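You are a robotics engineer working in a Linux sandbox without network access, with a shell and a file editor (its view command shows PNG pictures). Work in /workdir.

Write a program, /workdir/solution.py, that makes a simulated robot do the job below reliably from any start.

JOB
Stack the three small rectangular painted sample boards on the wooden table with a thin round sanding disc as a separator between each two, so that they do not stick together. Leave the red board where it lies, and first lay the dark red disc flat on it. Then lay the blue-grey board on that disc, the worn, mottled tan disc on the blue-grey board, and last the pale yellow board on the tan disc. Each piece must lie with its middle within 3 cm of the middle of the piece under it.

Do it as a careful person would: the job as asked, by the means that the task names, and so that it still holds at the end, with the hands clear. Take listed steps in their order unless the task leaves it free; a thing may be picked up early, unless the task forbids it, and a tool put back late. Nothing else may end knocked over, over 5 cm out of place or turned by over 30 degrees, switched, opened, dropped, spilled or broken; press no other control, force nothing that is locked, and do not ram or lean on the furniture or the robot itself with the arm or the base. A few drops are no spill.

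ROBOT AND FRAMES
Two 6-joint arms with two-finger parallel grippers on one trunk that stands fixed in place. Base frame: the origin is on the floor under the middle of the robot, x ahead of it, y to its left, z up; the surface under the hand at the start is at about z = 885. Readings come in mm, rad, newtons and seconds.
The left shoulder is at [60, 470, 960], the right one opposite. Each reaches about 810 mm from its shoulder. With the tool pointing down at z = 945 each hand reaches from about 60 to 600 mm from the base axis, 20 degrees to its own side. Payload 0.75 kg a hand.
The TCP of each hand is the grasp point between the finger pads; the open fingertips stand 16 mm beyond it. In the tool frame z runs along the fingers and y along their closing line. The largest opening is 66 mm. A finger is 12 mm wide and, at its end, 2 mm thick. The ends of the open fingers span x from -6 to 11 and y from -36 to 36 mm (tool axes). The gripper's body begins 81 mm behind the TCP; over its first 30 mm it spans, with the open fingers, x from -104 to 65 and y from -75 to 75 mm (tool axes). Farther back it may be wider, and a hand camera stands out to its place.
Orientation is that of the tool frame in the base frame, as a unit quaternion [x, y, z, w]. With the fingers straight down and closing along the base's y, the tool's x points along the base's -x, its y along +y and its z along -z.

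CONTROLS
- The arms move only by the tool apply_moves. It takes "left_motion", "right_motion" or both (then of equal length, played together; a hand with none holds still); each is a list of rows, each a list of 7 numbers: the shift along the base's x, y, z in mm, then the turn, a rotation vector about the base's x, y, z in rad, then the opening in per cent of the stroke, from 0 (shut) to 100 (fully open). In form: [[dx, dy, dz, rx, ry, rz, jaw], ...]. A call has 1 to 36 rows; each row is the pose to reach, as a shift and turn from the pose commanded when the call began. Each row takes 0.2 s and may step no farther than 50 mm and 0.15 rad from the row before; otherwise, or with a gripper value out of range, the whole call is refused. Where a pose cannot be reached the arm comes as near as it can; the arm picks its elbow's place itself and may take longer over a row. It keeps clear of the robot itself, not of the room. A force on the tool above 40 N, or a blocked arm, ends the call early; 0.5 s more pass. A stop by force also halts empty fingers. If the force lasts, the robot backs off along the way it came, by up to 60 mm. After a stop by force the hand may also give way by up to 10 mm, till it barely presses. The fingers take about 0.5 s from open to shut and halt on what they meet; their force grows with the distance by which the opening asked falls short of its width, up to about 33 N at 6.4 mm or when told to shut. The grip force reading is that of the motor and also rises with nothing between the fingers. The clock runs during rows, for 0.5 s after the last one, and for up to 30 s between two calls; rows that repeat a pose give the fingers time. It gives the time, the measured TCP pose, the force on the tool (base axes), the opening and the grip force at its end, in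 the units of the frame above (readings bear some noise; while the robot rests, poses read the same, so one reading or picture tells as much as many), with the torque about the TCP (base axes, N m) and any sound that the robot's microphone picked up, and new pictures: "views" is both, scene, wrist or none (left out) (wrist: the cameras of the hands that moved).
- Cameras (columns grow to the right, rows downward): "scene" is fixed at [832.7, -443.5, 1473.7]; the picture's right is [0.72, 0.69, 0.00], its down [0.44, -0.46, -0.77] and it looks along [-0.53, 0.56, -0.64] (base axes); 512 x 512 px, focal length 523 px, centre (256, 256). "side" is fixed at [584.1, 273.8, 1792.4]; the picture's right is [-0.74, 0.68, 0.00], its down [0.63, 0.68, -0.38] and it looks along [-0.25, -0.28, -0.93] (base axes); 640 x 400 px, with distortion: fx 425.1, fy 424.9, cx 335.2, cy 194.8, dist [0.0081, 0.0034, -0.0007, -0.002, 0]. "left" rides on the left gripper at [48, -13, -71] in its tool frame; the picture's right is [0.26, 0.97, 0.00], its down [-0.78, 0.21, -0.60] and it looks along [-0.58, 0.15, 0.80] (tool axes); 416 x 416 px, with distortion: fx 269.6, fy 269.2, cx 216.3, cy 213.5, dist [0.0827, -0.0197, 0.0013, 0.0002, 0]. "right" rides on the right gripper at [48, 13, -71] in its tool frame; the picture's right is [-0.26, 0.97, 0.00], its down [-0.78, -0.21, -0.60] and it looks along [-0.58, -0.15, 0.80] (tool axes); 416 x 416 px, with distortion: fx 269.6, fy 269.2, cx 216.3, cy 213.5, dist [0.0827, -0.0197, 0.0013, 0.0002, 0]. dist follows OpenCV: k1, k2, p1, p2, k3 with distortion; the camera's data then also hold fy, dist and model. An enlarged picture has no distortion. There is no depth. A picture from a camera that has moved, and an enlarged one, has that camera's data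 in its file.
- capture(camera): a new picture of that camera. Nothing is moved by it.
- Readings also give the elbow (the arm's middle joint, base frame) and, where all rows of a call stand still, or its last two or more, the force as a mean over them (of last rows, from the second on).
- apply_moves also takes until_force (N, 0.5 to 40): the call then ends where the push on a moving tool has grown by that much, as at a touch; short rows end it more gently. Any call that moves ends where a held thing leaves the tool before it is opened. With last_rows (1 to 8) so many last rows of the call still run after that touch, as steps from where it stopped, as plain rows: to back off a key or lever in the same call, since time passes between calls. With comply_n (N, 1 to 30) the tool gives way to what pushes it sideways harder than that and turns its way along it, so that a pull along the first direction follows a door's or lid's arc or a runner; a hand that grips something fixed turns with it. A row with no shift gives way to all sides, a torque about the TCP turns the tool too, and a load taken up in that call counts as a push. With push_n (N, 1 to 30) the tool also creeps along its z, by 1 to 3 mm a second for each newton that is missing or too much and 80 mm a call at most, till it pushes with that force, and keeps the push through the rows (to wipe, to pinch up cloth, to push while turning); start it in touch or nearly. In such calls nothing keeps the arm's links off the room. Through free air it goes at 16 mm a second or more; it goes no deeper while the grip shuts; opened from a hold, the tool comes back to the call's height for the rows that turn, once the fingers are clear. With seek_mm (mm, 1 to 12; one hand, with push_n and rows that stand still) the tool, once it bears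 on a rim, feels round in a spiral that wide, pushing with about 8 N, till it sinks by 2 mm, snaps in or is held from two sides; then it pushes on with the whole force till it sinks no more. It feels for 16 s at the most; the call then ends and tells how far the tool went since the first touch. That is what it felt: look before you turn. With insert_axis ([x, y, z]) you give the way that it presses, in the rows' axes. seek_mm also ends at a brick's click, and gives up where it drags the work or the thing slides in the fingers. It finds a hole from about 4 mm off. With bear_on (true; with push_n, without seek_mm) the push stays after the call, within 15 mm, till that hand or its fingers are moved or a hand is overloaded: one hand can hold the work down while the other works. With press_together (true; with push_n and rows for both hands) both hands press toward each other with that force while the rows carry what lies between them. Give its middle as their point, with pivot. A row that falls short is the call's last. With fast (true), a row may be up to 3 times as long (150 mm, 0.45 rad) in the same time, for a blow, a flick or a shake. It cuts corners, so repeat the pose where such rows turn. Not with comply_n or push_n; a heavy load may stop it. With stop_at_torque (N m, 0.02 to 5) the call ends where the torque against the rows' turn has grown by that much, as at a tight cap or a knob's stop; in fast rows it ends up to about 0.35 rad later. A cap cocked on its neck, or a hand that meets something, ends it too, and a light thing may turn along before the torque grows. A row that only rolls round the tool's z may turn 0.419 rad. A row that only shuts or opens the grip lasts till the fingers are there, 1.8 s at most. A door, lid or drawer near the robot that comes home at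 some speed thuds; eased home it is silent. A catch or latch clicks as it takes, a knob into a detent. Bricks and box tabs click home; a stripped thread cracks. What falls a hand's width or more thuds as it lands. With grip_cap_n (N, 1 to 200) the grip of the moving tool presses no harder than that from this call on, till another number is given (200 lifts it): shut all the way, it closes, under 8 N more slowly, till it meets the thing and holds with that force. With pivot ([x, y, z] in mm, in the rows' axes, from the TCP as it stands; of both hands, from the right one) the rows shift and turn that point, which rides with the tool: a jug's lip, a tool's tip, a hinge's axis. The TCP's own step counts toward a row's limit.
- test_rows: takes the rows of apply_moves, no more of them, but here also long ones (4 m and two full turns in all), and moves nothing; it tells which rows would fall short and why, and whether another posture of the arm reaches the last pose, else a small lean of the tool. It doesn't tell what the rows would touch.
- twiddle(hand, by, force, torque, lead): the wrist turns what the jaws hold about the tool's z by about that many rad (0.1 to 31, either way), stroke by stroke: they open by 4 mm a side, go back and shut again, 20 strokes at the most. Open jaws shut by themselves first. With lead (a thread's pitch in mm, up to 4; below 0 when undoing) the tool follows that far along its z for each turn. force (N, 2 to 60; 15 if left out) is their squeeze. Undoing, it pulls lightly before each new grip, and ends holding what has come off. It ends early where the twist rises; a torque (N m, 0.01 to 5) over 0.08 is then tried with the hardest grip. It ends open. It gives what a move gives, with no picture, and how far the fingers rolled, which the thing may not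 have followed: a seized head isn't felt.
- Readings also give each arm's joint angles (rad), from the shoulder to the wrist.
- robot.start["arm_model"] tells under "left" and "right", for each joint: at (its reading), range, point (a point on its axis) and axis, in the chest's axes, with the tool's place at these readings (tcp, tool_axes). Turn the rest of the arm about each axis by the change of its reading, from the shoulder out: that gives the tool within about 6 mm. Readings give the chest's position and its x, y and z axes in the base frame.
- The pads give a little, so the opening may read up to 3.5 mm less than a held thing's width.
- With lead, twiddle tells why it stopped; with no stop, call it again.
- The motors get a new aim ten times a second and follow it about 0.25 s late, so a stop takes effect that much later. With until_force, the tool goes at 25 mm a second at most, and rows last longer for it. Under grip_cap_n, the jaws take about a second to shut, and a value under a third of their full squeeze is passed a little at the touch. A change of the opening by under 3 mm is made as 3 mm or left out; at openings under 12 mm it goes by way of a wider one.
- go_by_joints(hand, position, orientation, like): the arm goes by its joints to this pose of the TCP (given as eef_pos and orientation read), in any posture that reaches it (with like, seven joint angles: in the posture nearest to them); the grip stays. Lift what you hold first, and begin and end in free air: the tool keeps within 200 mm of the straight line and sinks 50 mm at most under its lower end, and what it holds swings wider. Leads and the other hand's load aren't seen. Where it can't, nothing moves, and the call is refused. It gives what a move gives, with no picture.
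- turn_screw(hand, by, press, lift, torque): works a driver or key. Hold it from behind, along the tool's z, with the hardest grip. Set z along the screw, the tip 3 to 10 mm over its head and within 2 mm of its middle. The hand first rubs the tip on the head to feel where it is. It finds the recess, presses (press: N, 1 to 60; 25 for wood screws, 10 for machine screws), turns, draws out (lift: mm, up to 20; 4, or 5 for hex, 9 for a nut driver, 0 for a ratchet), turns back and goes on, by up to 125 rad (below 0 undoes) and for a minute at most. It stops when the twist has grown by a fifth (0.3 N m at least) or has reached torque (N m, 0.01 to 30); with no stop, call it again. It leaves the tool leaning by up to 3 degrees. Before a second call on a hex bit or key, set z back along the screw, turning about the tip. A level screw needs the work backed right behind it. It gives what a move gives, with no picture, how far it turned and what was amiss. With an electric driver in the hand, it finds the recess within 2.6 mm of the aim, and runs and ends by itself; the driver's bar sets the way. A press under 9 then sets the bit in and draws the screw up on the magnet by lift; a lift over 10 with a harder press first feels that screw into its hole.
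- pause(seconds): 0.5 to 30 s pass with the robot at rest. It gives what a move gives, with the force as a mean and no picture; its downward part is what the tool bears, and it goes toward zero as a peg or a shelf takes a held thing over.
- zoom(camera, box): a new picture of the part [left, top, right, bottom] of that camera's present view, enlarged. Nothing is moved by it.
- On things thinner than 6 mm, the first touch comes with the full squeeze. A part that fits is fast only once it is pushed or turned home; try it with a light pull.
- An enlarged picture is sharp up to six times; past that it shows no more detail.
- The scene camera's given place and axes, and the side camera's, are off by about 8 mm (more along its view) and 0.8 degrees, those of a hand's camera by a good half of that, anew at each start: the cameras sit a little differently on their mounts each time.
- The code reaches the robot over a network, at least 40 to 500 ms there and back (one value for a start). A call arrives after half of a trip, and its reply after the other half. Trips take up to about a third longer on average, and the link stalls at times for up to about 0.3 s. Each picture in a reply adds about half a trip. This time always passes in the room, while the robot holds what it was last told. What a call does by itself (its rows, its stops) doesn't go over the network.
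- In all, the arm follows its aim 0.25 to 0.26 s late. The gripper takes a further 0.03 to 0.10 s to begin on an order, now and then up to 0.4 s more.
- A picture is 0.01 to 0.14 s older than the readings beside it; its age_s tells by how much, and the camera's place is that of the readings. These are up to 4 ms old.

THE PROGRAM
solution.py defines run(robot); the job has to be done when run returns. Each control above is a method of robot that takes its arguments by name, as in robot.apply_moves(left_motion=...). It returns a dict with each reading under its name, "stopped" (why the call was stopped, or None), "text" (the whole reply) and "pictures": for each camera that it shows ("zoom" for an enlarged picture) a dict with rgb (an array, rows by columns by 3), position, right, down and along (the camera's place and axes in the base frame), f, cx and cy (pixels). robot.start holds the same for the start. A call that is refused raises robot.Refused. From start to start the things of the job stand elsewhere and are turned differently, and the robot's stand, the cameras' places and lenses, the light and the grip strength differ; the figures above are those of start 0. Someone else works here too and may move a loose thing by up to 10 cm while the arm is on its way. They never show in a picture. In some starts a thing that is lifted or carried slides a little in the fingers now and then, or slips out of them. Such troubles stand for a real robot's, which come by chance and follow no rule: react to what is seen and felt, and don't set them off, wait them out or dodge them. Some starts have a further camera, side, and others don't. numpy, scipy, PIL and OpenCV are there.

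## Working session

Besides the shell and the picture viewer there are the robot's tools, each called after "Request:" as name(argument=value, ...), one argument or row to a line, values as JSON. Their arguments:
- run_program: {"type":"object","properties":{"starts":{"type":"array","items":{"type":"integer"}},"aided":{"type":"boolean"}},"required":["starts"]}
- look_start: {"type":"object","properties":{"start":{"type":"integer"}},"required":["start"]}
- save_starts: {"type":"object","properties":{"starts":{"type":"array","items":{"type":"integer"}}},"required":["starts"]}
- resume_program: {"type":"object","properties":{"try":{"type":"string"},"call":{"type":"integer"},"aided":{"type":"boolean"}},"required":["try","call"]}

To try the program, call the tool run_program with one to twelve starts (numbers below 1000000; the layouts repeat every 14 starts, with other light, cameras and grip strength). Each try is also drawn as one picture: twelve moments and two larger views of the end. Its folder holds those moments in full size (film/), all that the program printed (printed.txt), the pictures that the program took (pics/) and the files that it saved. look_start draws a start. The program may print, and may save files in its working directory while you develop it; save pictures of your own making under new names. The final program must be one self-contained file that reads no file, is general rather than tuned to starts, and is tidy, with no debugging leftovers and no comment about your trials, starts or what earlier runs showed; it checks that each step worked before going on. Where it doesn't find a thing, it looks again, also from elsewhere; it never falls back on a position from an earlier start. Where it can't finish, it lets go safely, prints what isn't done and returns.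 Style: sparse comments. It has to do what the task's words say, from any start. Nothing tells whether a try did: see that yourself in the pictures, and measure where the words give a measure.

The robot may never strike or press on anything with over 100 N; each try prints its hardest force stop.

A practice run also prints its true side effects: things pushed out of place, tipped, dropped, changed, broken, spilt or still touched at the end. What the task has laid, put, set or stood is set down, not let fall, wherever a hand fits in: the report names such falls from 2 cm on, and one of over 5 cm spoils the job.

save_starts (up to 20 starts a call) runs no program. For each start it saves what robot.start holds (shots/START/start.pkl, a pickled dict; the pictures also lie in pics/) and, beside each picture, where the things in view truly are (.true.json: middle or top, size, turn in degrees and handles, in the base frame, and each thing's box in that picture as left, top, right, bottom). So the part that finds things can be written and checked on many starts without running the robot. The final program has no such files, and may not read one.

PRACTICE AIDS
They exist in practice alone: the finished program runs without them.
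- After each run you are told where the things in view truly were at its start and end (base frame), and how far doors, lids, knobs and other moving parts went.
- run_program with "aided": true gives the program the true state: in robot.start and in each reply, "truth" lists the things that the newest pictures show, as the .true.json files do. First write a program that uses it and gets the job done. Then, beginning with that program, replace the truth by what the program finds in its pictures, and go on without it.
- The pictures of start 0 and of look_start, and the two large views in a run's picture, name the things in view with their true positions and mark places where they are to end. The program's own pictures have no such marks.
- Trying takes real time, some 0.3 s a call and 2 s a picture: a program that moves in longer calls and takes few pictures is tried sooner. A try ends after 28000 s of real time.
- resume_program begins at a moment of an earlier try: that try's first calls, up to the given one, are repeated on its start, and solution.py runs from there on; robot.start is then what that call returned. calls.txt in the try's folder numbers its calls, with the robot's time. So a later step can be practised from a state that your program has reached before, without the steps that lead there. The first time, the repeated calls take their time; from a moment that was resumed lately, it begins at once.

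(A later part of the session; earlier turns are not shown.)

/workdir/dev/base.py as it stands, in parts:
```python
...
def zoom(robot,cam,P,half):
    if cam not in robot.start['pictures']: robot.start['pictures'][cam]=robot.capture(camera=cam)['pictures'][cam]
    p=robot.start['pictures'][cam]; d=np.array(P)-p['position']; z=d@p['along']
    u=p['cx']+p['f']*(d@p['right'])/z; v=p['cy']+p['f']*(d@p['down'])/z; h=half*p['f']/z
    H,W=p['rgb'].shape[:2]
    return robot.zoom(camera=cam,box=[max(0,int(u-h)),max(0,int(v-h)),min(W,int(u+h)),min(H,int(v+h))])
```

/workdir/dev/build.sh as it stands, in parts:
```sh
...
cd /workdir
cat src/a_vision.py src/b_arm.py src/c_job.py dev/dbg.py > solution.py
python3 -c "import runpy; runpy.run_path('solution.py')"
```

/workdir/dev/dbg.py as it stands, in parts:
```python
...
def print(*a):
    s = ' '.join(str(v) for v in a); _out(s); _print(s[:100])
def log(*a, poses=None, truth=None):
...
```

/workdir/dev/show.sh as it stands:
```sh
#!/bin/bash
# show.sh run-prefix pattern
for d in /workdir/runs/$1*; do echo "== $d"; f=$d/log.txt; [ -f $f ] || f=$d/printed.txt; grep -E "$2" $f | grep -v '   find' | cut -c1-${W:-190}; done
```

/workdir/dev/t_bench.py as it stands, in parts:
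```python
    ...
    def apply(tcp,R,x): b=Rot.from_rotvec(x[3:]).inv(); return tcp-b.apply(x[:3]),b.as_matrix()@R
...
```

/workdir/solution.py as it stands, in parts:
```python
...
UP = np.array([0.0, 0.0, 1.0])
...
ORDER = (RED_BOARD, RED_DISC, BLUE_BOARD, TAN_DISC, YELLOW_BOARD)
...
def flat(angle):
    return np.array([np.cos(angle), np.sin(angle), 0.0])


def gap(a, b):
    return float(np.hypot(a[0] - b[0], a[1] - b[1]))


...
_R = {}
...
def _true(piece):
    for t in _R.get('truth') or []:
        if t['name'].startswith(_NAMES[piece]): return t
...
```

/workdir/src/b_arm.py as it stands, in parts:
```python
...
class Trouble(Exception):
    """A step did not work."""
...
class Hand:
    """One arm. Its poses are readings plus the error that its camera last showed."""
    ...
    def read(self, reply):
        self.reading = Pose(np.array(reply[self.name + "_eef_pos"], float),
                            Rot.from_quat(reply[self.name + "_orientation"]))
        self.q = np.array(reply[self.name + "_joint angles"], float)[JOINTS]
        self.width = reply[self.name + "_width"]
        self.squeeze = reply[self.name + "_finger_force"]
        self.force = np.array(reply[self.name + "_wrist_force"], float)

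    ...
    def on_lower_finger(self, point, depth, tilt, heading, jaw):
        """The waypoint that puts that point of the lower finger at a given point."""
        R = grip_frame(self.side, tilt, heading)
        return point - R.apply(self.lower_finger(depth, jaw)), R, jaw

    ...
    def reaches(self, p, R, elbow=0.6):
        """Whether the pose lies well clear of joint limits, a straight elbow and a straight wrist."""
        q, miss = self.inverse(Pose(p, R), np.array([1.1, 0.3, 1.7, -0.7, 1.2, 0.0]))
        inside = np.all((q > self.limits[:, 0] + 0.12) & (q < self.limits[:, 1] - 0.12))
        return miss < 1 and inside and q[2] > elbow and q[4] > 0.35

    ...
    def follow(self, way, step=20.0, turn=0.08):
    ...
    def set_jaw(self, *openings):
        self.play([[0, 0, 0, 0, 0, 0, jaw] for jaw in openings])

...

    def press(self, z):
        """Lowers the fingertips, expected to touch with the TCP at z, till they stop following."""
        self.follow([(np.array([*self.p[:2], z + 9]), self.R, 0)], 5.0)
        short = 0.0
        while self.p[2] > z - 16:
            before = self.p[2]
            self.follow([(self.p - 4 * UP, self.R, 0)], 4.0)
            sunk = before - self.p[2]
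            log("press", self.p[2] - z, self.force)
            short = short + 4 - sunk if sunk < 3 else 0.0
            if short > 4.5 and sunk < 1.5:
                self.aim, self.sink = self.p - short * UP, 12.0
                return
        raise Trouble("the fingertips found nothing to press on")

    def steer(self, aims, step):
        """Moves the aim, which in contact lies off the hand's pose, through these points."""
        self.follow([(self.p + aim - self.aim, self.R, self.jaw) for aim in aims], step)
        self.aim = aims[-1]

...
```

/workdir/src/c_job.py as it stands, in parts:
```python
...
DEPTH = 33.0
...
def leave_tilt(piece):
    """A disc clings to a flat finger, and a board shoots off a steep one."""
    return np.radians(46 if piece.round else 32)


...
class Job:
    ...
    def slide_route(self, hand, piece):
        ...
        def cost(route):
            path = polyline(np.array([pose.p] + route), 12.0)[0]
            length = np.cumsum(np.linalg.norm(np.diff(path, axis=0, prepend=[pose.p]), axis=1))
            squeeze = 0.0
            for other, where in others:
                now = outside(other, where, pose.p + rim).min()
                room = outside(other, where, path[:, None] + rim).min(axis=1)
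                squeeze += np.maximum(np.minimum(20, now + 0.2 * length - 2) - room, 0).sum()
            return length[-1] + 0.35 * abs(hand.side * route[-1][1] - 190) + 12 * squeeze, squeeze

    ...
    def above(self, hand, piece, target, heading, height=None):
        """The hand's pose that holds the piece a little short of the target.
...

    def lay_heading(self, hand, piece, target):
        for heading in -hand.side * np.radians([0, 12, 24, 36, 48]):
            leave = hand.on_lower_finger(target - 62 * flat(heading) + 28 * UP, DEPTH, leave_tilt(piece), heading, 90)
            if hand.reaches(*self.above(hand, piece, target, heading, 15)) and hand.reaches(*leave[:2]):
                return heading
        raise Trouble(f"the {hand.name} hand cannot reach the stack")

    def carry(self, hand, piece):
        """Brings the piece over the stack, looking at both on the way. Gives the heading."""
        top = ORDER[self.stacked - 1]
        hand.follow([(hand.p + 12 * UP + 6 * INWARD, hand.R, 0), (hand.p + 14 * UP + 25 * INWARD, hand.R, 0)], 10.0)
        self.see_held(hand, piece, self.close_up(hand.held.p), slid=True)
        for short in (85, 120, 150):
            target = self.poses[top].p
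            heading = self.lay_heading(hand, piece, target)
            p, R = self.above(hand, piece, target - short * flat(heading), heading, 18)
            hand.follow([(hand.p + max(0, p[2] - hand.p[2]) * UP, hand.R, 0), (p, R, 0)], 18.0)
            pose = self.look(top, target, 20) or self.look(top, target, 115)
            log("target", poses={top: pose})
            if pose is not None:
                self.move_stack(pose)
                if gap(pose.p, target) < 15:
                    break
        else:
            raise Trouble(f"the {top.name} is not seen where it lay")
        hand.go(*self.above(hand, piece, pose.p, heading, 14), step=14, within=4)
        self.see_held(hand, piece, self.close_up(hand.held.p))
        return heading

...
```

```bash
cd /workdir && dev/show.sh 030 'wrist' ; W=260 dev/show.sh 030_start27 . | head -120
```

```text
== /workdir/runs/030_start210013
[30 43s] wrist [ 5.3 -1.1  5.4] [-0.4 -1.3 -3.7] (0.84 0.85) x [-5.5  0.8 -5.2]
[32 45s] wrist [ 6.9 -2.   4.1] [-0.3 -1.3 -4. ] (0.83 0.85) x [-1.6  0.9  1.3]
[72 109s] wrist [ 2.9 -2.3  8. ] [ 0.3 -0.8 -2.5] (0.79 0.86) x [-3.1  2.1 -7.9]
[74 111s] wrist [ 3.6 -3.3  7.2] [ 0.4 -0.5 -2.5] (0.78 0.84) x [-0.7  1.   0.8]
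[113 172s] wrist [-6.9  5.   2.9] [-0.1 -0.3  0.8] (0.97 1.00) x [ 6.9 -5.1 -3. ]
[115 175s] wrist [-6.9  4.8  2.7] [-0.2 -0.3  1. ] (0.92 1.00) x [0.  0.2 0.2]
[171 265s] wrist [-8.9  5.6  4.5] [-0.6  0.1  0.3] (0.96 0.84) x [ 8.9 -5.6 -4.5]
[173 267s] wrist [-7.9  5.5  4.1] [-0.6  0.   0.3] (0.95 0.78) x [-1.   0.1  0.4]
== /workdir/runs/030_start27
[26 42s]    wrist look new=None
[32 52s] wrist [1.5 2.4 2. ] [ 1.6 -0.3 -0.6] (0.97 0.36) x [-1.5 -2.5 -1.9]
[34 55s] wrist [1.1 1.9 1.9] [ 1.6 -0.3 -0.8] (0.95 0.44) x [0.4 0.6 0. ]
[52 82s] wrist [ 0.1 -0.1  2.8] [ 1.3 -1.4 -0. ] (0.97 1.00) x [-0.2  0.1 -2.8]
[54 84s] wrist [0.1 0.  1.7] [ 1.3 -1.3 -0.3] (0.93 1.00) x [-0.  -0.2  1.1]
[68 104s] wrist [0.7 0.4 2.4] [ 1.5 -1.3 -0.1] (0.94 1.00) x [-0.8 -0.5 -2.4]
[70 107s] wrist [-0.1 -0.2  2.3] [ 1.3 -1.3 -0.3] (0.93 1.00) x [0.8 0.7 0.2]
[83 126s] wrist [ 0.1 -0.1  2.3] [ 1.4 -1.5 -0.1] (0.97 1.00) x [-0.2 -0.  -2.3]
[85 129s] wrist [-0.4  0.1  2. ] [ 1.2 -1.3 -0.2] (0.93 1.00) x [ 0.6 -0.1  0.3]
[98 148s] wrist [-0.9 -5.7  5.2] [-0.2 -1.2 -0.6] (0.92 1.00) x [ 0.8  5.7 -5.2]
[100 151s] wrist [-0.9 -6.4  4.3] [ 0.2 -1.3 -0.3] (0.89 1.00) x [-0.   0.7  0.9]
[155 247s] wrist [-2.4 -4.4  6.1] [-0.3 -0.8 -0.7] (0.81 1.00) x [ 2.3  4.4 -6.1]
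[157 250s] wrist [-1.9 -4.6  4.8] [-0.3 -0.7 -0.9] (0.81 0.94) x [-0.6  0.3  1.3]
[190 307s]    wrist look used=None
[196 318s] wrist [-0.2  0.2  2.3] [ 0.4 -1.4  1.7] (0.95 0.54) x [ 0.1 -0.2 -2.3]
[198 321s] wrist [0.8 0.8 3.8] [ 0.2 -1.3  2.3] (0.91 0.67) x [-0.9 -0.6 -1.5]
[210 336s]    wrist look used=None
[216 348s] wrist [-0.4  0.2  3.4] [-0.  -0.9  2.2] (0.96 1.00) x [ 0.3 -0.2 -3.4]
[218 351s] wrist [-0.3  0.8  3.5] [ 0.1 -1.   2.2] (0.92 1.00) x [-0.1 -0.6 -0.1]
[233 372s] wrist [-2.3  1.1  2.5] [-0.2 -0.5  1.7] (1.00 1.00) x [ 2.3 -1.2 -2.5]
[235 375s] wrist [-2.1  1.9  2.5] [-0.  -0.4  1.5] (0.96 1.00) x [-0.2 -0.8  0. ]
[257 423s] wrist [1.1 0.1 3.4] [ 0.  -1.1  1.5] (0.96) x [-1.1 -0.1 -3.3]
[259 426s] wrist [0.8 1.  3.9] [ 0.1 -1.2  1.5] (0.91) x [ 0.3 -0.9 -0.6]
[311 508s] wrist [-3.1  0.6  4.4] [-0.3  0.1  1.6] (0.99 1.00) x [ 3.1 -0.7 -4.4]
[313 511s] wrist [-2.1  1.3  3.9] [-0.3 -0.   1.6] (0.97 0.97) x [-1.  -0.7  0.5]
== /workdir/runs/030_start6006
[29 40s] wrist [-3.4 13.8 -9.5] [2.9 3.9 3.4] (0.99 1.00) x [  1.9 -13.5  10.4]
[31 42s] wrist [-0.9 15.4 -9.1] [2.5 3.5 3.9] (0.98 1.00) x [-2.6 -1.5 -0.4]
[73 108s] wrist [-3.5 14.7 -8.9] [2.6 4.1 3.1] (0.99 1.00) x [  2.  -14.5   9.7]
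[75 110s] wrist [-1.1 15.6 -9.2] [2.5 3.8 3.5] (0.98 1.00) x [-2.4 -0.8  0.3]
[113 167s] wrist [ 10.3 -15.7  -1. ] [-0.7  1.1 -4.6] (0.94 1.00) x [-11.5  14.8   0.9]
[115 169s] wrist [ 12.8 -15.7  -0.1] [-0.2  0.8 -4.8] (0.88 1.00) x [-2.6  0.  -0.9]
[169 252s] wrist [  8.9 -15.4  -0.2] [-0.8  1.1 -4.7] (0.94 0.97) x [-10.1  14.6   0.2]
[171 254s] wrist [ 11.4 -15.5   0.5] [-0.4  0.9 -4.7] (0.92 0.97) x [-2.5  0.1 -0.7]
== /workdir/runs/030_start700008
[30 41s] wrist [-7.2  7.7 -3.7] [0.2 1.8 4.3] (0.99 1.00) x [ 6.5 -8.2  3.9]
[32 42s] wrist [-6.1  9.  -3.2] [-0.1  1.8  4.4] (0.94 1.00) x [-1.2 -1.3 -0.4]
[89 124s] wrist [-6.9  9.4 -2.7] [0.2 2.1 3.8] (0.99 0.94) x [ 6.2 -9.9  3. ]
[91 125s] wrist [-5.6  9.9 -2.4] [-0.1  1.9  3.9] (0.99 0.88) x [-1.3 -0.5 -0.3]
[129 180s] wrist [ 0.5 15.1  9.6] [ 0.  -3.8  6.1] (0.91 1.00) x [ -2.7 -14.9  -9.5]
[131 181s] wrist [ 2.9 15.5  9. ] [-0.3 -3.8  6.1] (0.91 1.00) x [-2.4 -0.4  0.6]
[188 265s] wrist [ 0.5 14.3 10.2] [-0.1 -3.6  6.2] (0.89 1.00) x [ -2.7 -14.1 -10.1]
[190 267s] wrist [ 2.9 15.   9.7] [-0.3 -3.4  6.3] (0.95 0.94) x [-2.4 -0.7  0.5]
== /workdir/runs/030_start27
[4 11s] height red board -5.32 0.97
[5 11s] height dark red disc -10.52 1.00
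[6 11s] height blue-grey board -7.15 0.96
[7 11s] height tan disc -1.30 0.97
[8 11s] height pale yellow board -2.03 1.00
[8 11s] start fit [11.6 -8.1 -0.7] [-1.3  0.9 -0.4] (0.01 1.00 0.85)
[8 11s] start fit [14.  -8.2 -4.5] [-0.3  0.4 -1.4] (0.73 0.98)
[8 11s] shift [12.8 -8.2 -5.3]
[11 11s] edge 253.14 -16.00 252.64 -14.21
[13 11s] review new=[367.2 313.4 886. ] slate=[524.4 347.6 888. ] used=[392.  -20.6 886. ] straw=[533.1  -7.  888. ] brick=[424.  105.2 888. ]
[13 11s] stroke [14.  0.  0.] ([270. 255. 887.])
[15 28s] hover [-2.   1.  52.4] new=[367.6 311.8 886. ]
[19 35s] press 4.60 [ 1.  -1.1  7.4]
[20 36s] press 0.50 [1.8 0.2 7.8]
[21 37s] press -0.90 [-0.4 -1.1 12.2]
[22 38s] press -1.10 [-3.1  1.3 17.3]
[23 40s] drag [340.5 277.8 900.5] strain [ -6.4  -1.6 -12.1] [12.3 -1.7  9.6]
[24 42s] drag [296.2 247.  899.3] strain [-0.8  0.1 -9.6] [ 0.9 -0.5  3.2]
[26 42s]    wrist look new=None
[26 42s] dragged [288.3 253.2 887. ] new=None
While at the dark red disc: the dark red disc did not follow the fingertips.
[29 46s] review new=[358.4 304.4 886. ] slate=[524.3 347.6 888. ] used=[392.  -20.5 886. ] straw=[533.1  -7.  888. ] brick=[424.1 105.2 888. ]
[29 46s] stroke [63.7 35.6 -2. ] ([270. 255. 887.])
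[31 52s] hover [-108.7  -17.7   97.4] new=[358.8 302.9 886. ]
[32 52s] wrist [1.5 2.4 2. ] [ 1.6 -0.3 -0.6] (0.97 0.36) x [-1.5 -2.5 -1.9]
[34 55s] wrist [1.1 1.9 1.9] [ 1.6 -0.3 -0.8] (0.95 0.44) x [0.4 0.6 0. ]
[38 62s] press 6.24 [ 1.8 -0.8  6.7]
[39 64s] press 2.14 [ 1.2 -0.4  9.6]
[40 65s] press 1.94 [-3.8  0.3 17.7]
[41 66s] press 1.64 [-8.9  0.7 27.4]
[42 68s] drag [386.9 313.6 901.2] strain [ -7.5  -1.3 -12.1] [12.9 -0.4 10.2]
[43 69s] drag [352.8 289.  900.6] strain [-7.7 -1.2 -9.9] [13.  -2.   8.2]
[44 69s] dragged [295.2 254.6 887. ] new=[292.3 279.3 886. ]
[45 72s] drag [332.  284.8 900.5] strain [-6.8  4.2 -9.8] [13.6 -5.7  7. ]
[49 76s] review new=[270.9 279.5 886. ] slate=[524.4 347.7 888. ] used=[392.  -20.4 886. ] straw=[533.1  -7.  888. ] brick=[424.  105.2 888. ]
[49 76s] stroke [ 2.7 73.  -2. ] ([270. 255. 887.])
[51 82s] hover [-47.8 -53.4  96.7] new=[271.4 278.1 886. ]
[52 82s] wrist [ 0.1 -0.1  2.8] [ 1.3 -1.4 -0. ] (0.97 1.00) x [-0.2  0.1 -2.8]
[54 84s] wrist [0.1 0.  1.7] [ 1.3 -1.3 -0.3] (0.93 1.00) x [-0.  -0.2  1.1]
[59 92s] press 4.88 [0.  0.9 9. ]
[60 94s] press 1.28 [-0.1  0.3  9.2]
[61 95s] press 0.88 [-11.7   0.8  30.6]
STOPPED stopped in row 1 (left hand): the force on the tool passed its limit at 60 N (the readings are from after the stop); the commanded pose is now the measured one
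While at the dark red disc: the left hand was stopped: stopped in row 1 (left hand): the force on the tool passed its limit at 60 N (the readings are from after the stop); the commanded pose is now the measured one.
[65 99s] review new=[270.9 279.3 886. ] slate=[524.4 347.6 888. ] used=[392.  -20.5 886. ] straw=[533.1  -7.  888. ] brick=[424.1 105.2 888. ]
[65 99s] stroke [ 2.7 72.9 -2. ] ([270. 255. 887.])
[67 104s] hover [-47.2 -53.4  96.4] new=[271.4 278.1 886. ]
[68 104s] wrist [0.7 0.4 2.4] [ 1.5 -1.3 -0.1] (0.94 1.00) x [-0.8 -0.5 -2.4]
[70 107s] wrist [-0.1 -0.2  2.3] [ 1.3 -1.3 -0.3] (0.93 1.00) x [0.8 0.7 0.2]
[74 114s] press 6.07 [-1.6 -0.6  8.2]
[75 115s] press 1.97 [-3.6 -1.9 12.2]
[76 116s] press 1.67 [-11.4   2.7  29.4]
STOPPED stopped in row 1 (left hand): the force on the tool passed its limit at 58 N (the readings are from after the stop); the commanded pose is now the measured one
While at the dark red disc: the left hand was stopped: stopped in row 1 (left hand): the force on the tool passed its limit at 58 N (the readings are from after the stop); the commanded pose is now the measured one.
[80 121s] review new=[270.9 279.5 886. ] slate=[524.4 347.6 888. ] used=[392.  -20.5 886. ] straw=[533.1  -7.  888. ] brick=[424.  105.2 888. ]
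[80 121s] stroke [ 2.5 73.  -2. ] ([270. 255. 887.])
[82 126s] hover [-47.  -53.7  97.8] new=[271.4 278.1 886. ]
[83 126s] wrist [ 0.1 -0.1  2.3] [ 1.4 -1.5 -0.1] (0.97 1.00) x [-0.2 -0.  -2.3]
[85 129s] wrist [-0.4  0.1  2. ] [ 1.2 -1.3 -0.2] (0.93 1.00) x [ 0.6 -0.1  0.3]
[89 136s] press 5.13 [-0.6  0.7  8. ]
[90 137s] press 1.73 [-2.9 -0.1 15.4]
[91 138s] press 1.33 [-12.3   3.   37.4]
STOPPED stopped in row 1 (left hand): the force on the tool passed its limit at 62 N (the readings are from after the stop); the commanded pose is now the measured one
While at the dark red disc: the left hand was stopped: stopped in row 1 (left hand): the force on the tool passed its limit at 62 N (the readings are from after the stop); the commanded pose is now the measured one.
[95 142s] review new=[271.4 278.2 886. ] slate=[524.3 347.7 888. ] used=[391.9 -20.4 886. ] straw=[533.1  -7.  888. ] brick=[424.1 105.2 888. ]
NOTE 96 left hand out of reach, approached as far as the arm can: row 8 (row 8: the arm would meet the robot's body; short by 5.0 mm and 0.035 rad)
[97 148s] at edge 22.67 new=[271.4 278.1 886. ]
[98 148s] wrist [-0.9 -5.7  5.2] [-0.2 -1.2 -0.6] (0.92 1.00) x [ 0.8  5.7 -5.2]
[100 151s] wrist [-0.9 -6.4  4.3] [ 0.2 -1.3 -0.3] (0.89 1.00) x [-0.   0.7  0.9]
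[103 159s] lifted
[104 162s] shut 0.80 33.00 (0.00 25.90) depth 33.00
[106 164s] held [ 2.7 -0.3  1.4] [ 0.3  0.7 -0.3] (0.89) 0.80 33.10 new=[315.1 277.8 937.1] tilt 29
[108 168s] target brick=[421.3 105.5 888. ]
[110 171s] held [ 2.6  1.3 -4. ] [ 0.3  0.2 -0.2] (0.89) 0.80 33.00 new=[415.4 106.3 932.8] tilt 28
[112 174s] down -0.00 [-0.   0.5 -1. ]
[113 177s] opened depth 31.32
[113 177s] lower by [ 18.4  -1.2 -11. ]
[114 180s] low [ 0.5 -0.2  0.1]
[115 183s] back [-45.5  -1.   -1.1]
[118 188s] covered top brick=None
[119 188s] laid [ 1.8 -0.6  2. ] new=[423.1 104.9 892. ]
[119 188s] review new=[423.1 104.9 892. ] slate=[524.4 347.6 888. ] used=[392.1 -21.  886. ] straw=[533.1  -7.  888. ] brick=[421.3 105.5 888. ]
[119 188s] stroke [14.  0.  0.] ([269. 255. 891.])
[121 196s] hover [-1.9  1.9 53.3] slate=[525.  347.4 888. ]
[125 203s] press 5.40 [2.7 0.  6.6]
[126 204s] press 1.30 [2.2 1.2 6. ]
[127 205s] press -0.30 [ 2.7 -1.6 10.4]
[128 206s] press -0.60 [ 3.4 -1.6 13.1]
[129 208s] drag [486.7 323.4 905.2] strain [ -3.9  -1.6 -12.3] [14.6 -4.6  5.1]
[130 210s] drag [441.8 305.8 904.7] strain [ -5.2  -2.2 -12.4] [13.6 -3.2  5.4]
[131 212s] drag [397.6 287.2 904.6] strain [ -6.7  -1.5 -13.5] [12.9 -4.   7.1]
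[132 214s] drag [352.8 267.5 904.1] strain [ -8.1  -0.6 -13.1] [12.4 -4.2  9.9]
[133 216s] drag [302.5 247.9 903.6] strain [ -8.   -0.1 -11.7] [11.5 -5.7 11.5]
[134 216s] dragged [294.2 254.1 891. ] slate=[327.7 262.8 888. ]
[135 218s] drag [270.4 246.6 903.5] strain [ -6.9   1.3 -10. ] [11.7 -8.5 10.9]
[139 222s] review new=[422.4 105.4 892. ] slate=[311.3 262.4 888. ] used=[392.4 -21.5 886. ] straw=[533.1  -7.  888. ] brick=[420.6 106.  888. ]
[139 222s] stroke [14.  0.  0.] ([269.2 240.  891. ])
[141 228s] hover [-1.   2.  53.7] slate=[311.4 262.3 888. ]
[145 235s] press 4.00 [ 0.2 -0.4  6. ]
[146 236s] press 0.20 [ 0.4 -1.1  6.6]
[147 237s] press -1.30 [-0.2 -2.6 13.1]
[148 238s] press -1.50 [-1.6 -0.5 19. ]
[149 240s] drag [300.2 234.  903.4] strain [ -5.7  -1.  -11.4] [-1.4 14.1 14.7]
[150 240s] dragged [292.8 238.8 891. ] slate=[297.8 239.9 888. ]
[151 242s] drag [270.8 232.8 904. ] strain [-4.1  1.2 -9. ] [ 9.6 -8.8  6.8]
NOTE 153 left hand out of reach, approached as far as the arm can: row 9 (row 9: the arm would meet the robot's body; short by 9.0 mm and 0.052 rad)
[154 247s] at edge 19.99 slate=[269.2 240.1 888. ]
[155 247s] wrist [-2.4 -4.4  6.1] [-0.3 -0.8 -0.7] (0.81 1.00) x [ 2.3  4.4 -6.1]
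[157 250s] wrist [-1.9 -4.6  4.8] [-0.3 -0.7 -0.9] (0.81 0.94) x [-0.6  0.3  1.3]
[160 257s] lifted
[161 260s] shut 5.00 33.20 (0.00 26.10) depth 33.00
[163 262s] held [ 3.9  0.8 -3.4] [ 0.6  0.6 -0.2] (0.92) 5.00 32.90 slate=[314.1 240.6 932.3] tilt 29
[165 265s] target new=[423.1 104.9 892. ]
[167 268s] held [ 7.2  0.5 -4.5] [ 0.  -0.6 -0. ] (0.94) 5.00 33.10 slate=[423.6 106.2 934.7] tilt 27
[169 272s] down -0.00 [-0.1 -0.4  1.6]
[170 275s] opened depth 27.97
[170 275s] lower by [ 14.    0.3 -13.1]
[171 276s] low [1.6 0.5 1.5]
[172 279s] back [-42.7  -1.5  -1. ]
```

```bash
cd /workdir && W=230 dev/show.sh 030_start27 . | sed -n 120,215p; python3 - <<'E'
import glob,re,numpy as np
num=lambda s:[float(x) for x in re.findall(r'-?\d+\.?\d*',s)]
rows=[]
for f in glob.glob('/workdir/runs/0[123]*/log.txt'):
    L=open(f).read().split('\n'); seq=[]; spot=None
    for l in L:
        if '] stroke' in l: off=num(l.split('stroke')[1])[:3]; seq=[]
        if '] shove' in l: off=None
        if '] hover' in l and '=[' in l and off: spot=np.array(num(l.split('=[')[1])[:3])+off
        if '] press' in l: seq.append(num(l.split('press')[1]))
        if ('] drag ' in l or 'STOPPED' in l) and seq and spot is not None:
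            r=min(np.hypot(spot[0]-60,abs(spot[1])-470),999); s=np.array(seq)
            if len(s)>1: rows.append((r,s[0,3],s[-2,3],s[-1,3],s[-2,0]-s[-1,0],'STOP' in l))
            seq=[]
A=np.array(rows,float); A=A[np.argsort(A[:,0])]
for a,b in ((200,280),(280,330),(330,380),(380,450),(450,520),(520,700)):
    B=A[(A[:,0]>=a)&(A[:,0]<b)]
    if len(B): print(a,b,len(B),'free',B[:,1].mean().round(1),B[:,1].std().round(1),'last',B[:,3].mean().round(1),B[:,3].min(),B[:,3].max(),'inc',(B[:,3]-B[:,2]).mean().round(1),'stops',B[:,5].sum())
E
```

```text
[172 279s] back [-42.7  -1.5  -1. ]
[175 285s] covered top new=None
[176 285s] under [ 2.  -2.5  0. ] (0.76) new=[425.  102.4 892. ]
[176 285s] laid [-4.4  2.1  6. ] slate=[420.6 104.5 896. ]
[176 285s] review new=[425.  102.4 892. ] slate=[420.6 104.5 896. ] used=[392.2 -20.8 886. ] straw=[533.1  -7.  888. ] brick=[421.3 105.5 888. ]
[176 285s] stroke [14.  0.  0.] ([274.7 -75.  887. ])
[178 292s] hover [ 0.6 -2.7 53.2] used=[392.5 -20.8 886. ]
[182 299s] press 5.10 [3.9 4.6 6.5]
[183 300s] press 1.30 [3.6 3.5 6.5]
[184 301s] press -2.30 [2.3 3.5 7. ]
[185 302s] press -2.30 [ 3.6  6.3 10.6]
[186 303s] press -2.80 [ 5.9 14.2 17.1]
[187 305s] drag [351.8 -43.  899.5] strain [ -5.3  -1.6 -12.8] [10.9 19.2  6.4]
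[188 307s] drag [302.5 -69.9 898.2] strain [ -4.7  -1.8 -11. ] [ 6.  13.4  6.2]
[190 307s]    wrist look used=None
[190 307s] dragged [296.8 -74.6 887. ] used=None
While at the tan disc: the tan disc did not follow the fingertips.
[193 312s] review new=[425.5 102.5 892. ] slate=[421.1 104.6 896. ] used=[366.1 -35.7 886. ] straw=[533.1  -7.  888. ] brick=[421.7 105.6 888. ]
[193 312s] stroke [70.6 18.7 -2. ] ([274.5 -60.  887. ])
[195 318s] hover [-117.3  -52.8   93.9] used=[366.  -35.7 886. ]
[196 318s] wrist [-0.2  0.2  2.3] [ 0.4 -1.4  1.7] (0.95 0.54) x [ 0.1 -0.2 -2.3]
[198 321s] wrist [0.8 0.8 3.8] [ 0.2 -1.3  2.3] (0.91 0.67) x [-0.9 -0.6 -1.5]
[203 330s] press 7.24 [3.3 4.2 7.2]
[204 331s] press 3.14 [2.2 4.5 6. ]
[205 332s] press 1.74 [1.6 4.9 9.7]
[206 333s] press 1.64 [ 2.5  7.6 13.4]
[207 335s] drag [394.4 -26.9 900.4] strain [ -2.8  -1.4 -12.2] [11.4 17.7  1. ]
[208 336s] drag [362.  -38.6 900.1] strain [ -6.2  -1.9 -14.5] [12.6 17.7  4.7]
[210 336s]    wrist look used=None
[210 336s] dragged [297.9 -59.1 887. ] used=None
While at the tan disc: the tan disc did not follow the fingertips.
[213 342s] review new=[425.5 102.5 892. ] slate=[421.1 104.6 896. ] used=[300.8 -59.6 886. ] straw=[533.1  -7.  888. ] brick=[421.7 105.6 888. ]
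[213 342s] stroke [62.8 37.2 -2. ] ([274.7 -75.  887. ])
[215 348s] hover [-106.6  -56.7   99. ] used=[300.8 -59.6 886. ]
[216 348s] wrist [-0.4  0.2  3.4] [-0.  -0.9  2.2] (0.96 1.00) x [ 0.3 -0.2 -3.4]
[218 351s] wrist [-0.3  0.8  3.5] [ 0.1 -1.   2.2] (0.92 1.00) x [-0.1 -0.6 -0.1]
[223 359s] press 7.11 [1.4 5.  6.9]
[224 360s] press 2.61 [1.7 4.5 6.7]
[225 361s] press 1.41 [ 1.9  7.9 11.8]
[226 362s] press 1.31 [ 1.5 10.6 16.9]
[227 364s] drag [351.9 -31.9 901.1] strain [ -0.2  -4.9 -12.3] [ 9.6 22.5  5.3]
[228 364s] dragged [293.8 -72.9 887. ] used=[297.6 -61.2 886. ]
[229 367s] drag [331.5 -31.7 900.9] strain [ -7.7  -0.2 -12.6] [12.  15.8  5. ]
[232 372s] at edge 23.57 used=[277.2 -68.  886. ]
[233 372s] wrist [-2.3  1.1  2.5] [-0.2 -0.5  1.7] (1.00 1.00) x [ 2.3 -1.2 -2.5]
[235 375s] wrist [-2.1  1.9  2.5] [-0.  -0.4  1.5] (0.96 1.00) x [-0.2 -0.8  0. ]
[238 382s] lifted
[239 386s] shut 0.80 33.00 (0.00 25.70) depth 33.00
[241 387s] held [ 2.9 -1.1 -0.7] [-0.   0.9 -0. ] (0.92) 0.80 32.50 used=[320.5 -67.5 932.4] tilt 29
[243 391s] target slate=[420.7 104.5 896. ]
[245 394s] held [-2.2  1.3  1.4] [ 0.5 -0.3 -0.4] (0.91) 0.80 33.00 used=[411.6 103.6 943.7] tilt 28
[247 398s] down 12.00 [ 0.7 -0.4 -3.7]
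[248 400s] opened depth 30.15
[248 400s] lower by [17.   2.9 -9.5]
[249 404s] low [-1.6 -0.2 -0.1]
STOPPED stopped in row 4 (right hand): the force on the tool passed its limit at 40 N (the readings are from after the stop); the commanded pose is now the measured one
While at the tan disc: the right hand was stopped: stopped in row 4 (right hand): the force on the tool passed its limit at 40 N (the readings are from after the stop); the commanded pose is now the measured one.
[253 415s] covered top slate=None
[254 415s] laid [ 2.6 -0.6  2. ] used=[423.3 103.9 900. ]
[254 415s] review new=[425.1 102.4 892. ] slate=[420.7 104.5 896. ] used=[423.3 103.9 900. ] straw=[533.1  -7.  888. ] brick=[421.3 105.5 888. ]
[254 415s] stroke [-39.  -26.1   0. ] ([470.8 -48.8 891. ])
[256 423s] hover [-10.3  -6.8  91. ] straw=[533.1  -6.9 888. ]
[257 423s] wrist [1.1 0.1 3.4] [ 0.  -1.1  1.5] (0.96) x [-1.1 -0.1 -3.3]
[259 426s] wrist [0.8 1.  3.9] [ 0.1 -1.2  1.5] (0.91) x [ 0.3 -0.9 -0.6]
[265 434s] press 6.54 [3.9 4.9 6.4]
[266 436s] press 3.44 [2.7 4.8 6. ]
[267 437s] press 2.24 [3.7 3.5 8.6]
[268 438s] press 1.94 [2.2 4.8 9.4]
[269 440s] drag [464.6 -52.  906.6] strain [ -1.4  -1.8 -12.1] [13.7 18.6  3.9]
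[270 442s] drag [443.9 -72.9 906.6] strain [ -1.8  -1.8 -13.4] [13.6 15.7  3.9]
[271 442s] dragged [490.5 -49.1 891. ] straw=[502.5 -36.2 888. ]
[272 444s] drag [410.9 -73.7 906.4] strain [ -3.8   0.8 -14.7] [12.  14.4  4.4]
[276 450s] review new=[425.1 102.3 892. ] slate=[420.7 104.4 896. ] used=[423.3 103.8 900. ] straw=[475.1 -38.1 888. ] brick=[421.3 105.4 888. ]
[276 450s] stroke [14.  0.  0.] ([ 274.3 -120.   891. ])
[278 458s] hover [-0.1 -2.7 53.4] straw=[475.  -38.1 888. ]
[282 464s] press 4.53 [4.  3.9 6.7]
[283 465s] press 1.13 [4.  3.5 6.5]
[284 466s] press -1.57 [1.2 1.6 7.5]
[285 468s] press -2.07 [1.  3.1 9.5]
[286 470s] drag [435.  -56.4 902.3] strain [ -4.5  -0.6 -11.8] [12.9 17.4  1.8]
[287 472s] drag [392.6 -76.5 902.5] strain [ -6.1  -1.4 -14.6] [11.8 14.5  4.9]
[288 473s] drag [349.4 -95.6 902.5] strain [ -7.   -2.5 -15.4] [10.8 14.9  6.2]
[289 475s] drag [ 302.  -115.4  902.3] strain [ -7.1  -3.  -15.6] [ 9.5 13.3  7.3]
[290 475s] dragged [ 298.7 -118.2  891. ] straw=[ 321.6 -106.2  888. ]
[291 478s] drag [ 271.7 -113.6  901.9] strain [ -8.7  -1.8 -15.2] [ 9.2 13.   7.9]
[295 483s] review new=[425.1 102.3 892. ] slate=[420.7 104.4 896. ] used=[423.4 103.8 900. ] straw=[ 302.5 -104.   888. ] brick=[421.4 105.4 888. ]
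[295 483s] stroke [14.  0.  0.] ([ 274.3 -120.   891. ])
[297 488s] hover [ 0.1 -3.2 54.4] straw=[ 302.6 -104.   888. ]
[301 495s] press 4.90 [1.9 3.2 5.6]
[302 496s] press 0.60 [1.7 2.7 7.4]
[303 497s] press -1.80 [0.8 3.  9.1]
[304 498s] press -2.00 [ 1.1  3.2 12.9]
[305 500s] drag [ 302.  -113.3  903.5] strain [ -2.6  -4.5 -12. ] [ 7.9 16.7  8.2]
[306 500s] dragged [ 295.6 -118.2  891. ] straw=[ 298.8 -112.6  888. ]
[307 503s] drag [ 278.3 -112.7  903.2] strain [ -5.9  -0.6 -11.1] [ 9.5 12.7  6.6]
[310 508s] at edge 25.38 straw=[ 279.6 -110.7  888. ]
200 280 3 free 8.4 0.4 last 32.5 29.4 37.4 inc 20.2 stops 3.0
280 330 1 free 7.0 0.0 last 17.2 17.2 17.2 inc 5.6 stops 0.0
330 380 33 free 6.8 0.7 last 18.7 12.0 24.3 inc 6.1 stops 11.0
380 450 67 free 6.6 0.7 last 17.5 7.0 27.4 inc 5.5 stops 8.0
450 520 52 free 6.2 1.4 last 14.3 6.1 21.5 inc 4.1 stops 1.0
520 700 127 free 6.1 0.7 last 13.4 7.6 21.0 inc 3.5 stops 15.0
```

```bash
cd /workdir && for d in runs/017* runs/021* runs/030*; do grep -B1 STOPPED $d/log.txt | cut -c1-130 | sed "s|^|$(basename $d) |"; done; sed -n 245,253p runs/030_start27/calls.txt | cut -c1-400
```

```text
030_start27 [61 95s] press 0.88 [-11.7   0.8  30.6]
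030_start27 STOPPED stopped in row 1 (left hand): the force on the tool passed its limit at 60 N (the readings are from after the stop); the c
030_start27 --
030_start27 [76 116s] press 1.67 [-11.4   2.7  29.4]
030_start27 STOPPED stopped in row 1 (left hand): the force on the tool passed its limit at 58 N (the readings are from after the stop); the c
030_start27 --
030_start27 [91 138s] press 1.33 [-12.3   3.   37.4]
030_start27 STOPPED stopped in row 1 (left hand): the force on the tool passed its limit at 62 N (the readings are from after the stop); the c
030_start27 --
030_start27 [249 404s] low [-1.6 -0.2 -0.1]
030_start27 STOPPED stopped in row 4 (right hand): the force on the tool passed its limit at 40 N (the readings are from after the stop); the 
245 394.4 s zoom
246 396.0 s apply_moves
247 397.5 s apply_moves
248 400.5 s apply_moves
249 404.0 s apply_moves
250 405.8 s apply_moves
251 408.5 s apply_moves
252 414.9 s apply_moves
253 415.3 s capture
```

```bash
cd /workdir && cat src/a_vision.py src/b_arm.py > solution.py && cat >> solution.py <<'E'
def log(*a,**k): pass
np.set_printoptions(precision=2, suppress=True, linewidth=220)
def run(robot):
    s=robot.start
    print(s['right_eef_pos'], s['right_joint angles'], s['right_wrist_force'])
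    for k in range(10):
        r=robot.apply_moves(right_motion=[[-4*np.cos(.21),-4*np.sin(.21),0,0,0,0,90]],views='none')
        print(np.array(r['right_eef_pos']), np.array(r['right_joint angles']), r['right_wrist_force'], r['stopped'])
    robot.zoom(camera='scene',box=[150,120,400,370])
E
```

```text
(no output)
```

Request:
resume_program(
  try="030_start27",
  call=249,
)

```text
start 27: the program ran to its end; ended at 416 s after 11 calls; force stops 3, the hardest at 62 N; side effects: none; picture: runs/031_start27/film.png
truly, at the start (base frame, mm): new sanding disc middle [369.0, 310.0, 886.0], turned 15.0 degrees; brick sample board middle [420.0, 105.0, 888.0], turned -102.0 degrees; slate sample board middle [526.0, 343.0, 888.0], turned 90.0 degrees; used sanding disc middle [390.0, -20.0, 886.0], turned 90.0 degrees; straw sample board middle [530.0, -7.0, 888.0], turned 90.0 degrees
truly, at the end (base frame, mm): new sanding disc middle [424.0, 102.0, 892.0], turned 7.0 degrees; brick sample board middle [420.0, 105.0, 888.0], turned -102.0 degrees; slate sample board middle [420.0, 104.0, 896.0], turned 90.0 degrees; used sanding disc middle [425.0, 104.0, 900.0], turned 112.0 degrees; straw sample board middle [530.0, -7.0, 888.0], turned 90.0 degrees
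[389.3, 98.0, 935.2] [1.229, 0.946, 0.0, 0.649, -0.7, 1.21, -0.377] [-4.0, -9.7, 1.7]
[388.2  96.8 928.3] [ 1.23  0.95  0.    0.67 -0.7   1.2  -0.37] [10.8, 29.3, 7.0] None
[387.5  95.8 928.3] [ 1.23  0.94  0.    0.69 -0.72  1.19 -0.35] [12.5, 34.4, 5.4] None
[385.   93.7 928.4] [ 1.24  0.92  0.    0.72 -0.72  1.18 -0.34] [12.6, 30.3, 4.9] None
[382.1  92.3 928.1] [ 1.24  0.91  0.    0.75 -0.73  1.18 -0.33] [12.2, 33.0, 5.6] None
[378.1  90.7 928.2] [ 1.25  0.9   0.    0.77 -0.73  1.18 -0.31] [12.2, 31.3, 5.6] None
[374.6  90.7 927.9] [ 1.25  0.89  0.    0.79 -0.73  1.18 -0.3 ] [12.4, 31.2, 5.7] None
[369.9  90.4 926.8] [ 1.26  0.88  0.    0.81 -0.74  1.18 -0.29] [10.2, 29.2, 6.0] None
[361.5  89.9 917.6] [ 1.27  0.88  0.    0.83 -0.73  1.17 -0.28] [8.8, 28.7, -0.2] None
[358.8  88.5 914.9] [ 1.28  0.87  0.    0.85 -0.74  1.17 -0.27] [10.9, 33.0, -1.6] None
[356.1  88.1 914.7] [ 1.28  0.87  0.    0.86 -0.74  1.17 -0.26] [10.6, 32.9, -0.9] None
```

```bash
cd /workdir && python3 - <<'E'
s=open('src/b_arm.py').read()
a=s.index("    def press(self, z)"); b=s.index("    def steer(")
s=s[:a]+'''    def press(self, z):
        """Lowers the fingertips, expected to touch with the TCP at z, till they stop following."""
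        self.follow([(np.array([*self.p[:2], z + 9]), self.R, 0)], 5.0)
        # The arm is stiffer near its shoulder.
        step = 4 * min(1.0, gap(self.p, self.joint_points[0]) / 380) ** 2
        short = 0.0
        while self.p[2] > z - 16:
            before = self.p[2]
            self.follow([(self.p - step * UP, self.R, 0)], 4.0)
            sunk = before - self.p[2]
            log("press", self.p[2] - z, self.force)
            short = short + step - sunk if sunk < 0.75 * step else 0.0
            if short > 1.1 * step and sunk < 0.4 * step:
                self.aim, self.sink = self.p - short * UP, 3 * step
                return
        raise Trouble("the fingertips found nothing to press on")

'''+s[b:]
open('src/b_arm.py','w').write(s)
s=open('src/c_job.py').read()
a=s.index("    def lay_heading"); b=s.index("    def carry(")
s=s[:a]+'''    def lay_heading(self, hand, piece, target):
        for elbow in (1.05, 0.6):
            for heading in -hand.side * np.radians([0, 12, 24, 36, 48]):
                near = target - 62 * flat(heading) + 28 * UP
                leave = hand.on_lower_finger(near, DEPTH, leave_tilt(piece), heading, 90)[:2]
                if all(hand.reaches(*pose, elbow) for pose in (self.above(hand, piece, target, heading, 15), leave)):
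                    return heading
        raise Trouble(f"the {hand.name} hand cannot reach the stack")

'''+s[b:]
s=s.replace('''            return length[-1] + 0.35 * abs(hand.side * route[-1][1] - 190) + 12 * squeeze, squeeze''','''            y = hand.side * route[-1][1]
            return length[-1] + 0.35 * abs(y - 190) + 0.6 * max(0, y - 210) + 12 * squeeze, squeeze''')
open('src/c_job.py','w').write(s)
E
cat > dev/hook_slip.py <<'E'

# dev hook: let each piece go once while it is carried
_follow = Hand.follow
_done = set(); _count = {}
def _slip_follow(self, way, step=20.0, turn=0.08):
    job = _R['job']; piece = ORDER[min(job.stacked, 4)]
    if self.grip is not None and piece not in _done:
        rng = np.random.default_rng(int(abs(job.scene_shift[0]) * 1000) % 9973 + job.stacked)
        when, share = rng.choice(WHEN), rng.uniform(0.2, 1)
        _count[piece] = _count.get(piece, 0) + 1
        if _count[piece] == when:
            _done.add(piece)
            p, R, jaw = way[-1]
            _follow(self, way[:-1] + [(self.p + share * (p - self.p) * [1, 1, 0] + (p[2] - self.p[2]) * UP, R, jaw)], step, turn)
            self.set_jaw(60, 60, 60, 60, 60); log('SLIP', piece.name, when, float(share))
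            _follow(self, [(self.p + self.R.apply([0, 0, -45]), self.R, 60)], 20); self.set_jaw(0, 0, 0)
            _follow(self, [(self.p + 30 * UP, self.R, 0)], 20)
            return _follow(self, way[-1:], step, turn)
    _follow(self, way, step, turn)
Hand.follow = _slip_follow
_review = Job.review
def _rev(self):
    _review(self)
    if _R['aided']: log('  TRUE', self.stacked, *[np.array((_true(p) or {}).get('centre')) for p in ORDER[:self.stacked + 1]])
Job.review = _rev
TRIES = 8
E
dev/build.sh; cat dev/hook_slip.py >> solution.py; echo "WHEN=[2,2,3]" >> solution.py
```

```text
(no output)
```

Request:
run_program(
  starts=[27,280001,350002,490004],
  aided=true,
)

```text
start 27: the program ran to its end; ended at 789 s after 472 calls; force stops 0; side effects: none; picture: runs/032_start27/film.png
truly, at the start (base frame, mm): new sanding disc middle [369.0, 310.0, 886.0], turned 15.0 degrees; brick sample board middle [420.0, 105.0, 888.0], turned -102.0 degrees; slate sample board middle [526.0, 343.0, 888.0], turned 90.0 degrees; used sanding disc middle [390.0, -20.0, 886.0], turned 90.0 degrees; straw sample board middle [530.0, -7.0, 888.0], turned 90.0 degrees
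truly, at the end (base frame, mm): new sanding disc middle [413.0, 104.0, 892.0], turned 4.0 degrees; brick sample board middle [420.0, 105.0, 888.0], turned -102.0 degrees; slate sample board middle [420.0, 104.0, 896.0], turned 90.0 degrees; used sanding disc middle [423.0, 108.0, 900.0], turned 152.0 degrees; straw sample board middle [423.0, 108.0, 904.0], turned 114.0 degrees
While at the dark red disc: the dark red disc did not follow the fingertips.
NOTE 49 left hand out of reach, approached as far as the arm can: row 10 (row 10: the arm would meet
While at the dark red disc: the dark red disc has slipped out.
While at the blue-grey board: the blue-grey board has slipped out.
While at the tan disc: the tan disc did not follow the fingertips.
While at the tan disc: the tan disc did not follow the fingertips.
While at the tan disc: the tan disc has slipped out.
While at the tan disc: the tan disc did not follow the fingertips.
While at the pale yellow board: the pale yellow board has slipped out.
While at the pale yellow board: the pale yellow board did not follow the fingertips.
The dark red disc lies 9 mm from the middle of the red board.
The blue-grey board lies 7 mm from the middle of the dark red disc.
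The tan disc lies 2 mm from the middle of the blue-grey board.
The pale yellow board lies 1 mm from the middle of the tan disc.

start 280001: the program ran to its end; ended at 494 s after 367 calls; force stops 0; side effects: none; picture: runs/032_start280001/film.png
truly, at the start (base frame, mm): new sanding disc middle [425.0, 206.0, 886.0], turned -76.0 degrees; brick sample board middle [489.0, 42.0, 888.0], turned 62.0 degrees; slate sample board middle [625.0, 167.0, 888.0], turned 90.0 degrees; used sanding disc middle [440.0, -120.0, 886.0], turned 90.0 degrees; straw sample board middle [599.0, -175.0, 888.0], turned 90.0 degrees
truly, at the end (base frame, mm): new sanding disc middle [494.0, 45.0, 892.0], turned -76.0 degrees; brick sample board middle [489.0, 42.0, 888.0], turned 62.0 degrees; slate sample board middle [493.0, 42.0, 896.0], turned 89.0 degrees; used sanding disc middle [492.0, 42.0, 900.0], turned 140.0 degrees; straw sample board middle [493.0, 42.0, 904.0], turned 101.0 degrees
While at the dark red disc: the dark red disc has slipped out.
While at the blue-grey board: the blue-grey board has slipped out.
While at the tan disc: the tan disc has slipped out.
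While at the pale yellow board: the pale yellow board does not overhang enough.
While at the pale yellow board: the pale yellow board has slipped out.
The dark red disc lies 5 mm from the middle of the red board.
The blue-grey board lies 3 mm from the middle of the dark red disc.
The tan disc lies 1 mm from the middle of the blue-grey board.
The pale yellow board lies 1 mm from the middle of the tan disc.

start 350002: the program ran to its end; ended at 422 s after 326 calls; force stops 0; side effects: none; picture: runs/032_start350002/film.png
truly, at the start (base frame, mm): new sanding disc middle [392.0, 242.0, 886.0], turned -133.0 degrees; brick sample board middle [426.0, 36.0, 888.0], turned 105.0 degrees; slate sample board middle [572.0, 242.0, 888.0], turned 90.0 degrees; used sanding disc middle [390.0, -120.0, 886.0], turned 90.0 degrees; straw sample board middle [528.0, -91.0, 888.0], turned 90.0 degrees
truly, at the end (base frame, mm): new sanding disc middle [425.0, 36.0, 892.0], turned -133.0 degrees; brick sample board middle [426.0, 36.0, 888.0], turned 105.0 degrees; slate sample board middle [420.0, 39.0, 896.0], turned 92.0 degrees; used sanding disc middle [416.0, 37.0, 900.0], turned 110.0 degrees; straw sample board middle [419.0, 39.0, 904.0], turned 90.0 degrees
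While at the dark red disc: the dark red disc has slipped out.
While at the blue-grey board: the blue-grey board has slipped out.
While at the tan disc: the tan disc has slipped out.
While at the pale yellow board: the pale yellow board has slipped out.
The dark red disc lies 1 mm from the middle of the red board.
The blue-grey board lies 6 mm from the middle of the dark red disc.
The tan disc lies 3 mm from the middle of the blue-grey board.
The pale yellow board lies 2 mm from the middle of the tan disc.

start 490004: the program ran to its end; ended at 509 s after 316 calls; force stops 0; side effects: none; picture: runs/032_start490004/film.png
truly, at the start (base frame, mm): new sanding disc middle [390.0, 220.0, 886.0], turned 90.0 degrees; brick sample board middle [413.0, 47.0, 888.0], turned 16.0 degrees; slate sample board middle [535.0, 195.0, 888.0], turned 90.0 degrees; used sanding disc middle [390.0, -120.0, 886.0], turned 90.0 degrees; straw sample board middle [562.0, -178.0, 888.0], turned 90.0 degrees
truly, at the end (base frame, mm): new sanding disc middle [416.0, 47.0, 892.0], turned 91.0 degrees; brick sample board middle [415.0, 46.0, 888.0], turned 16.0 degrees; slate sample board middle [421.0, 48.0, 896.0], turned 90.0 degrees; used sanding disc middle [419.0, 47.0, 900.0], turned 111.0 degrees; straw sample board middle [425.0, 45.0, 904.0], turned 100.0 degrees
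While at the dark red disc: the dark red disc has slipped out.
While at the tan disc: the tan disc has slipped out.
While at the pale yellow board: the pale yellow board has slipped out.
The dark red disc lies 4 mm from the middle of the red board.
The blue-grey board lies 4 mm from the middle of the dark red disc.
The tan disc lies 1 mm from the middle of the blue-grey board.
The pale yellow board lies 6 mm from the middle of the tan disc.
```

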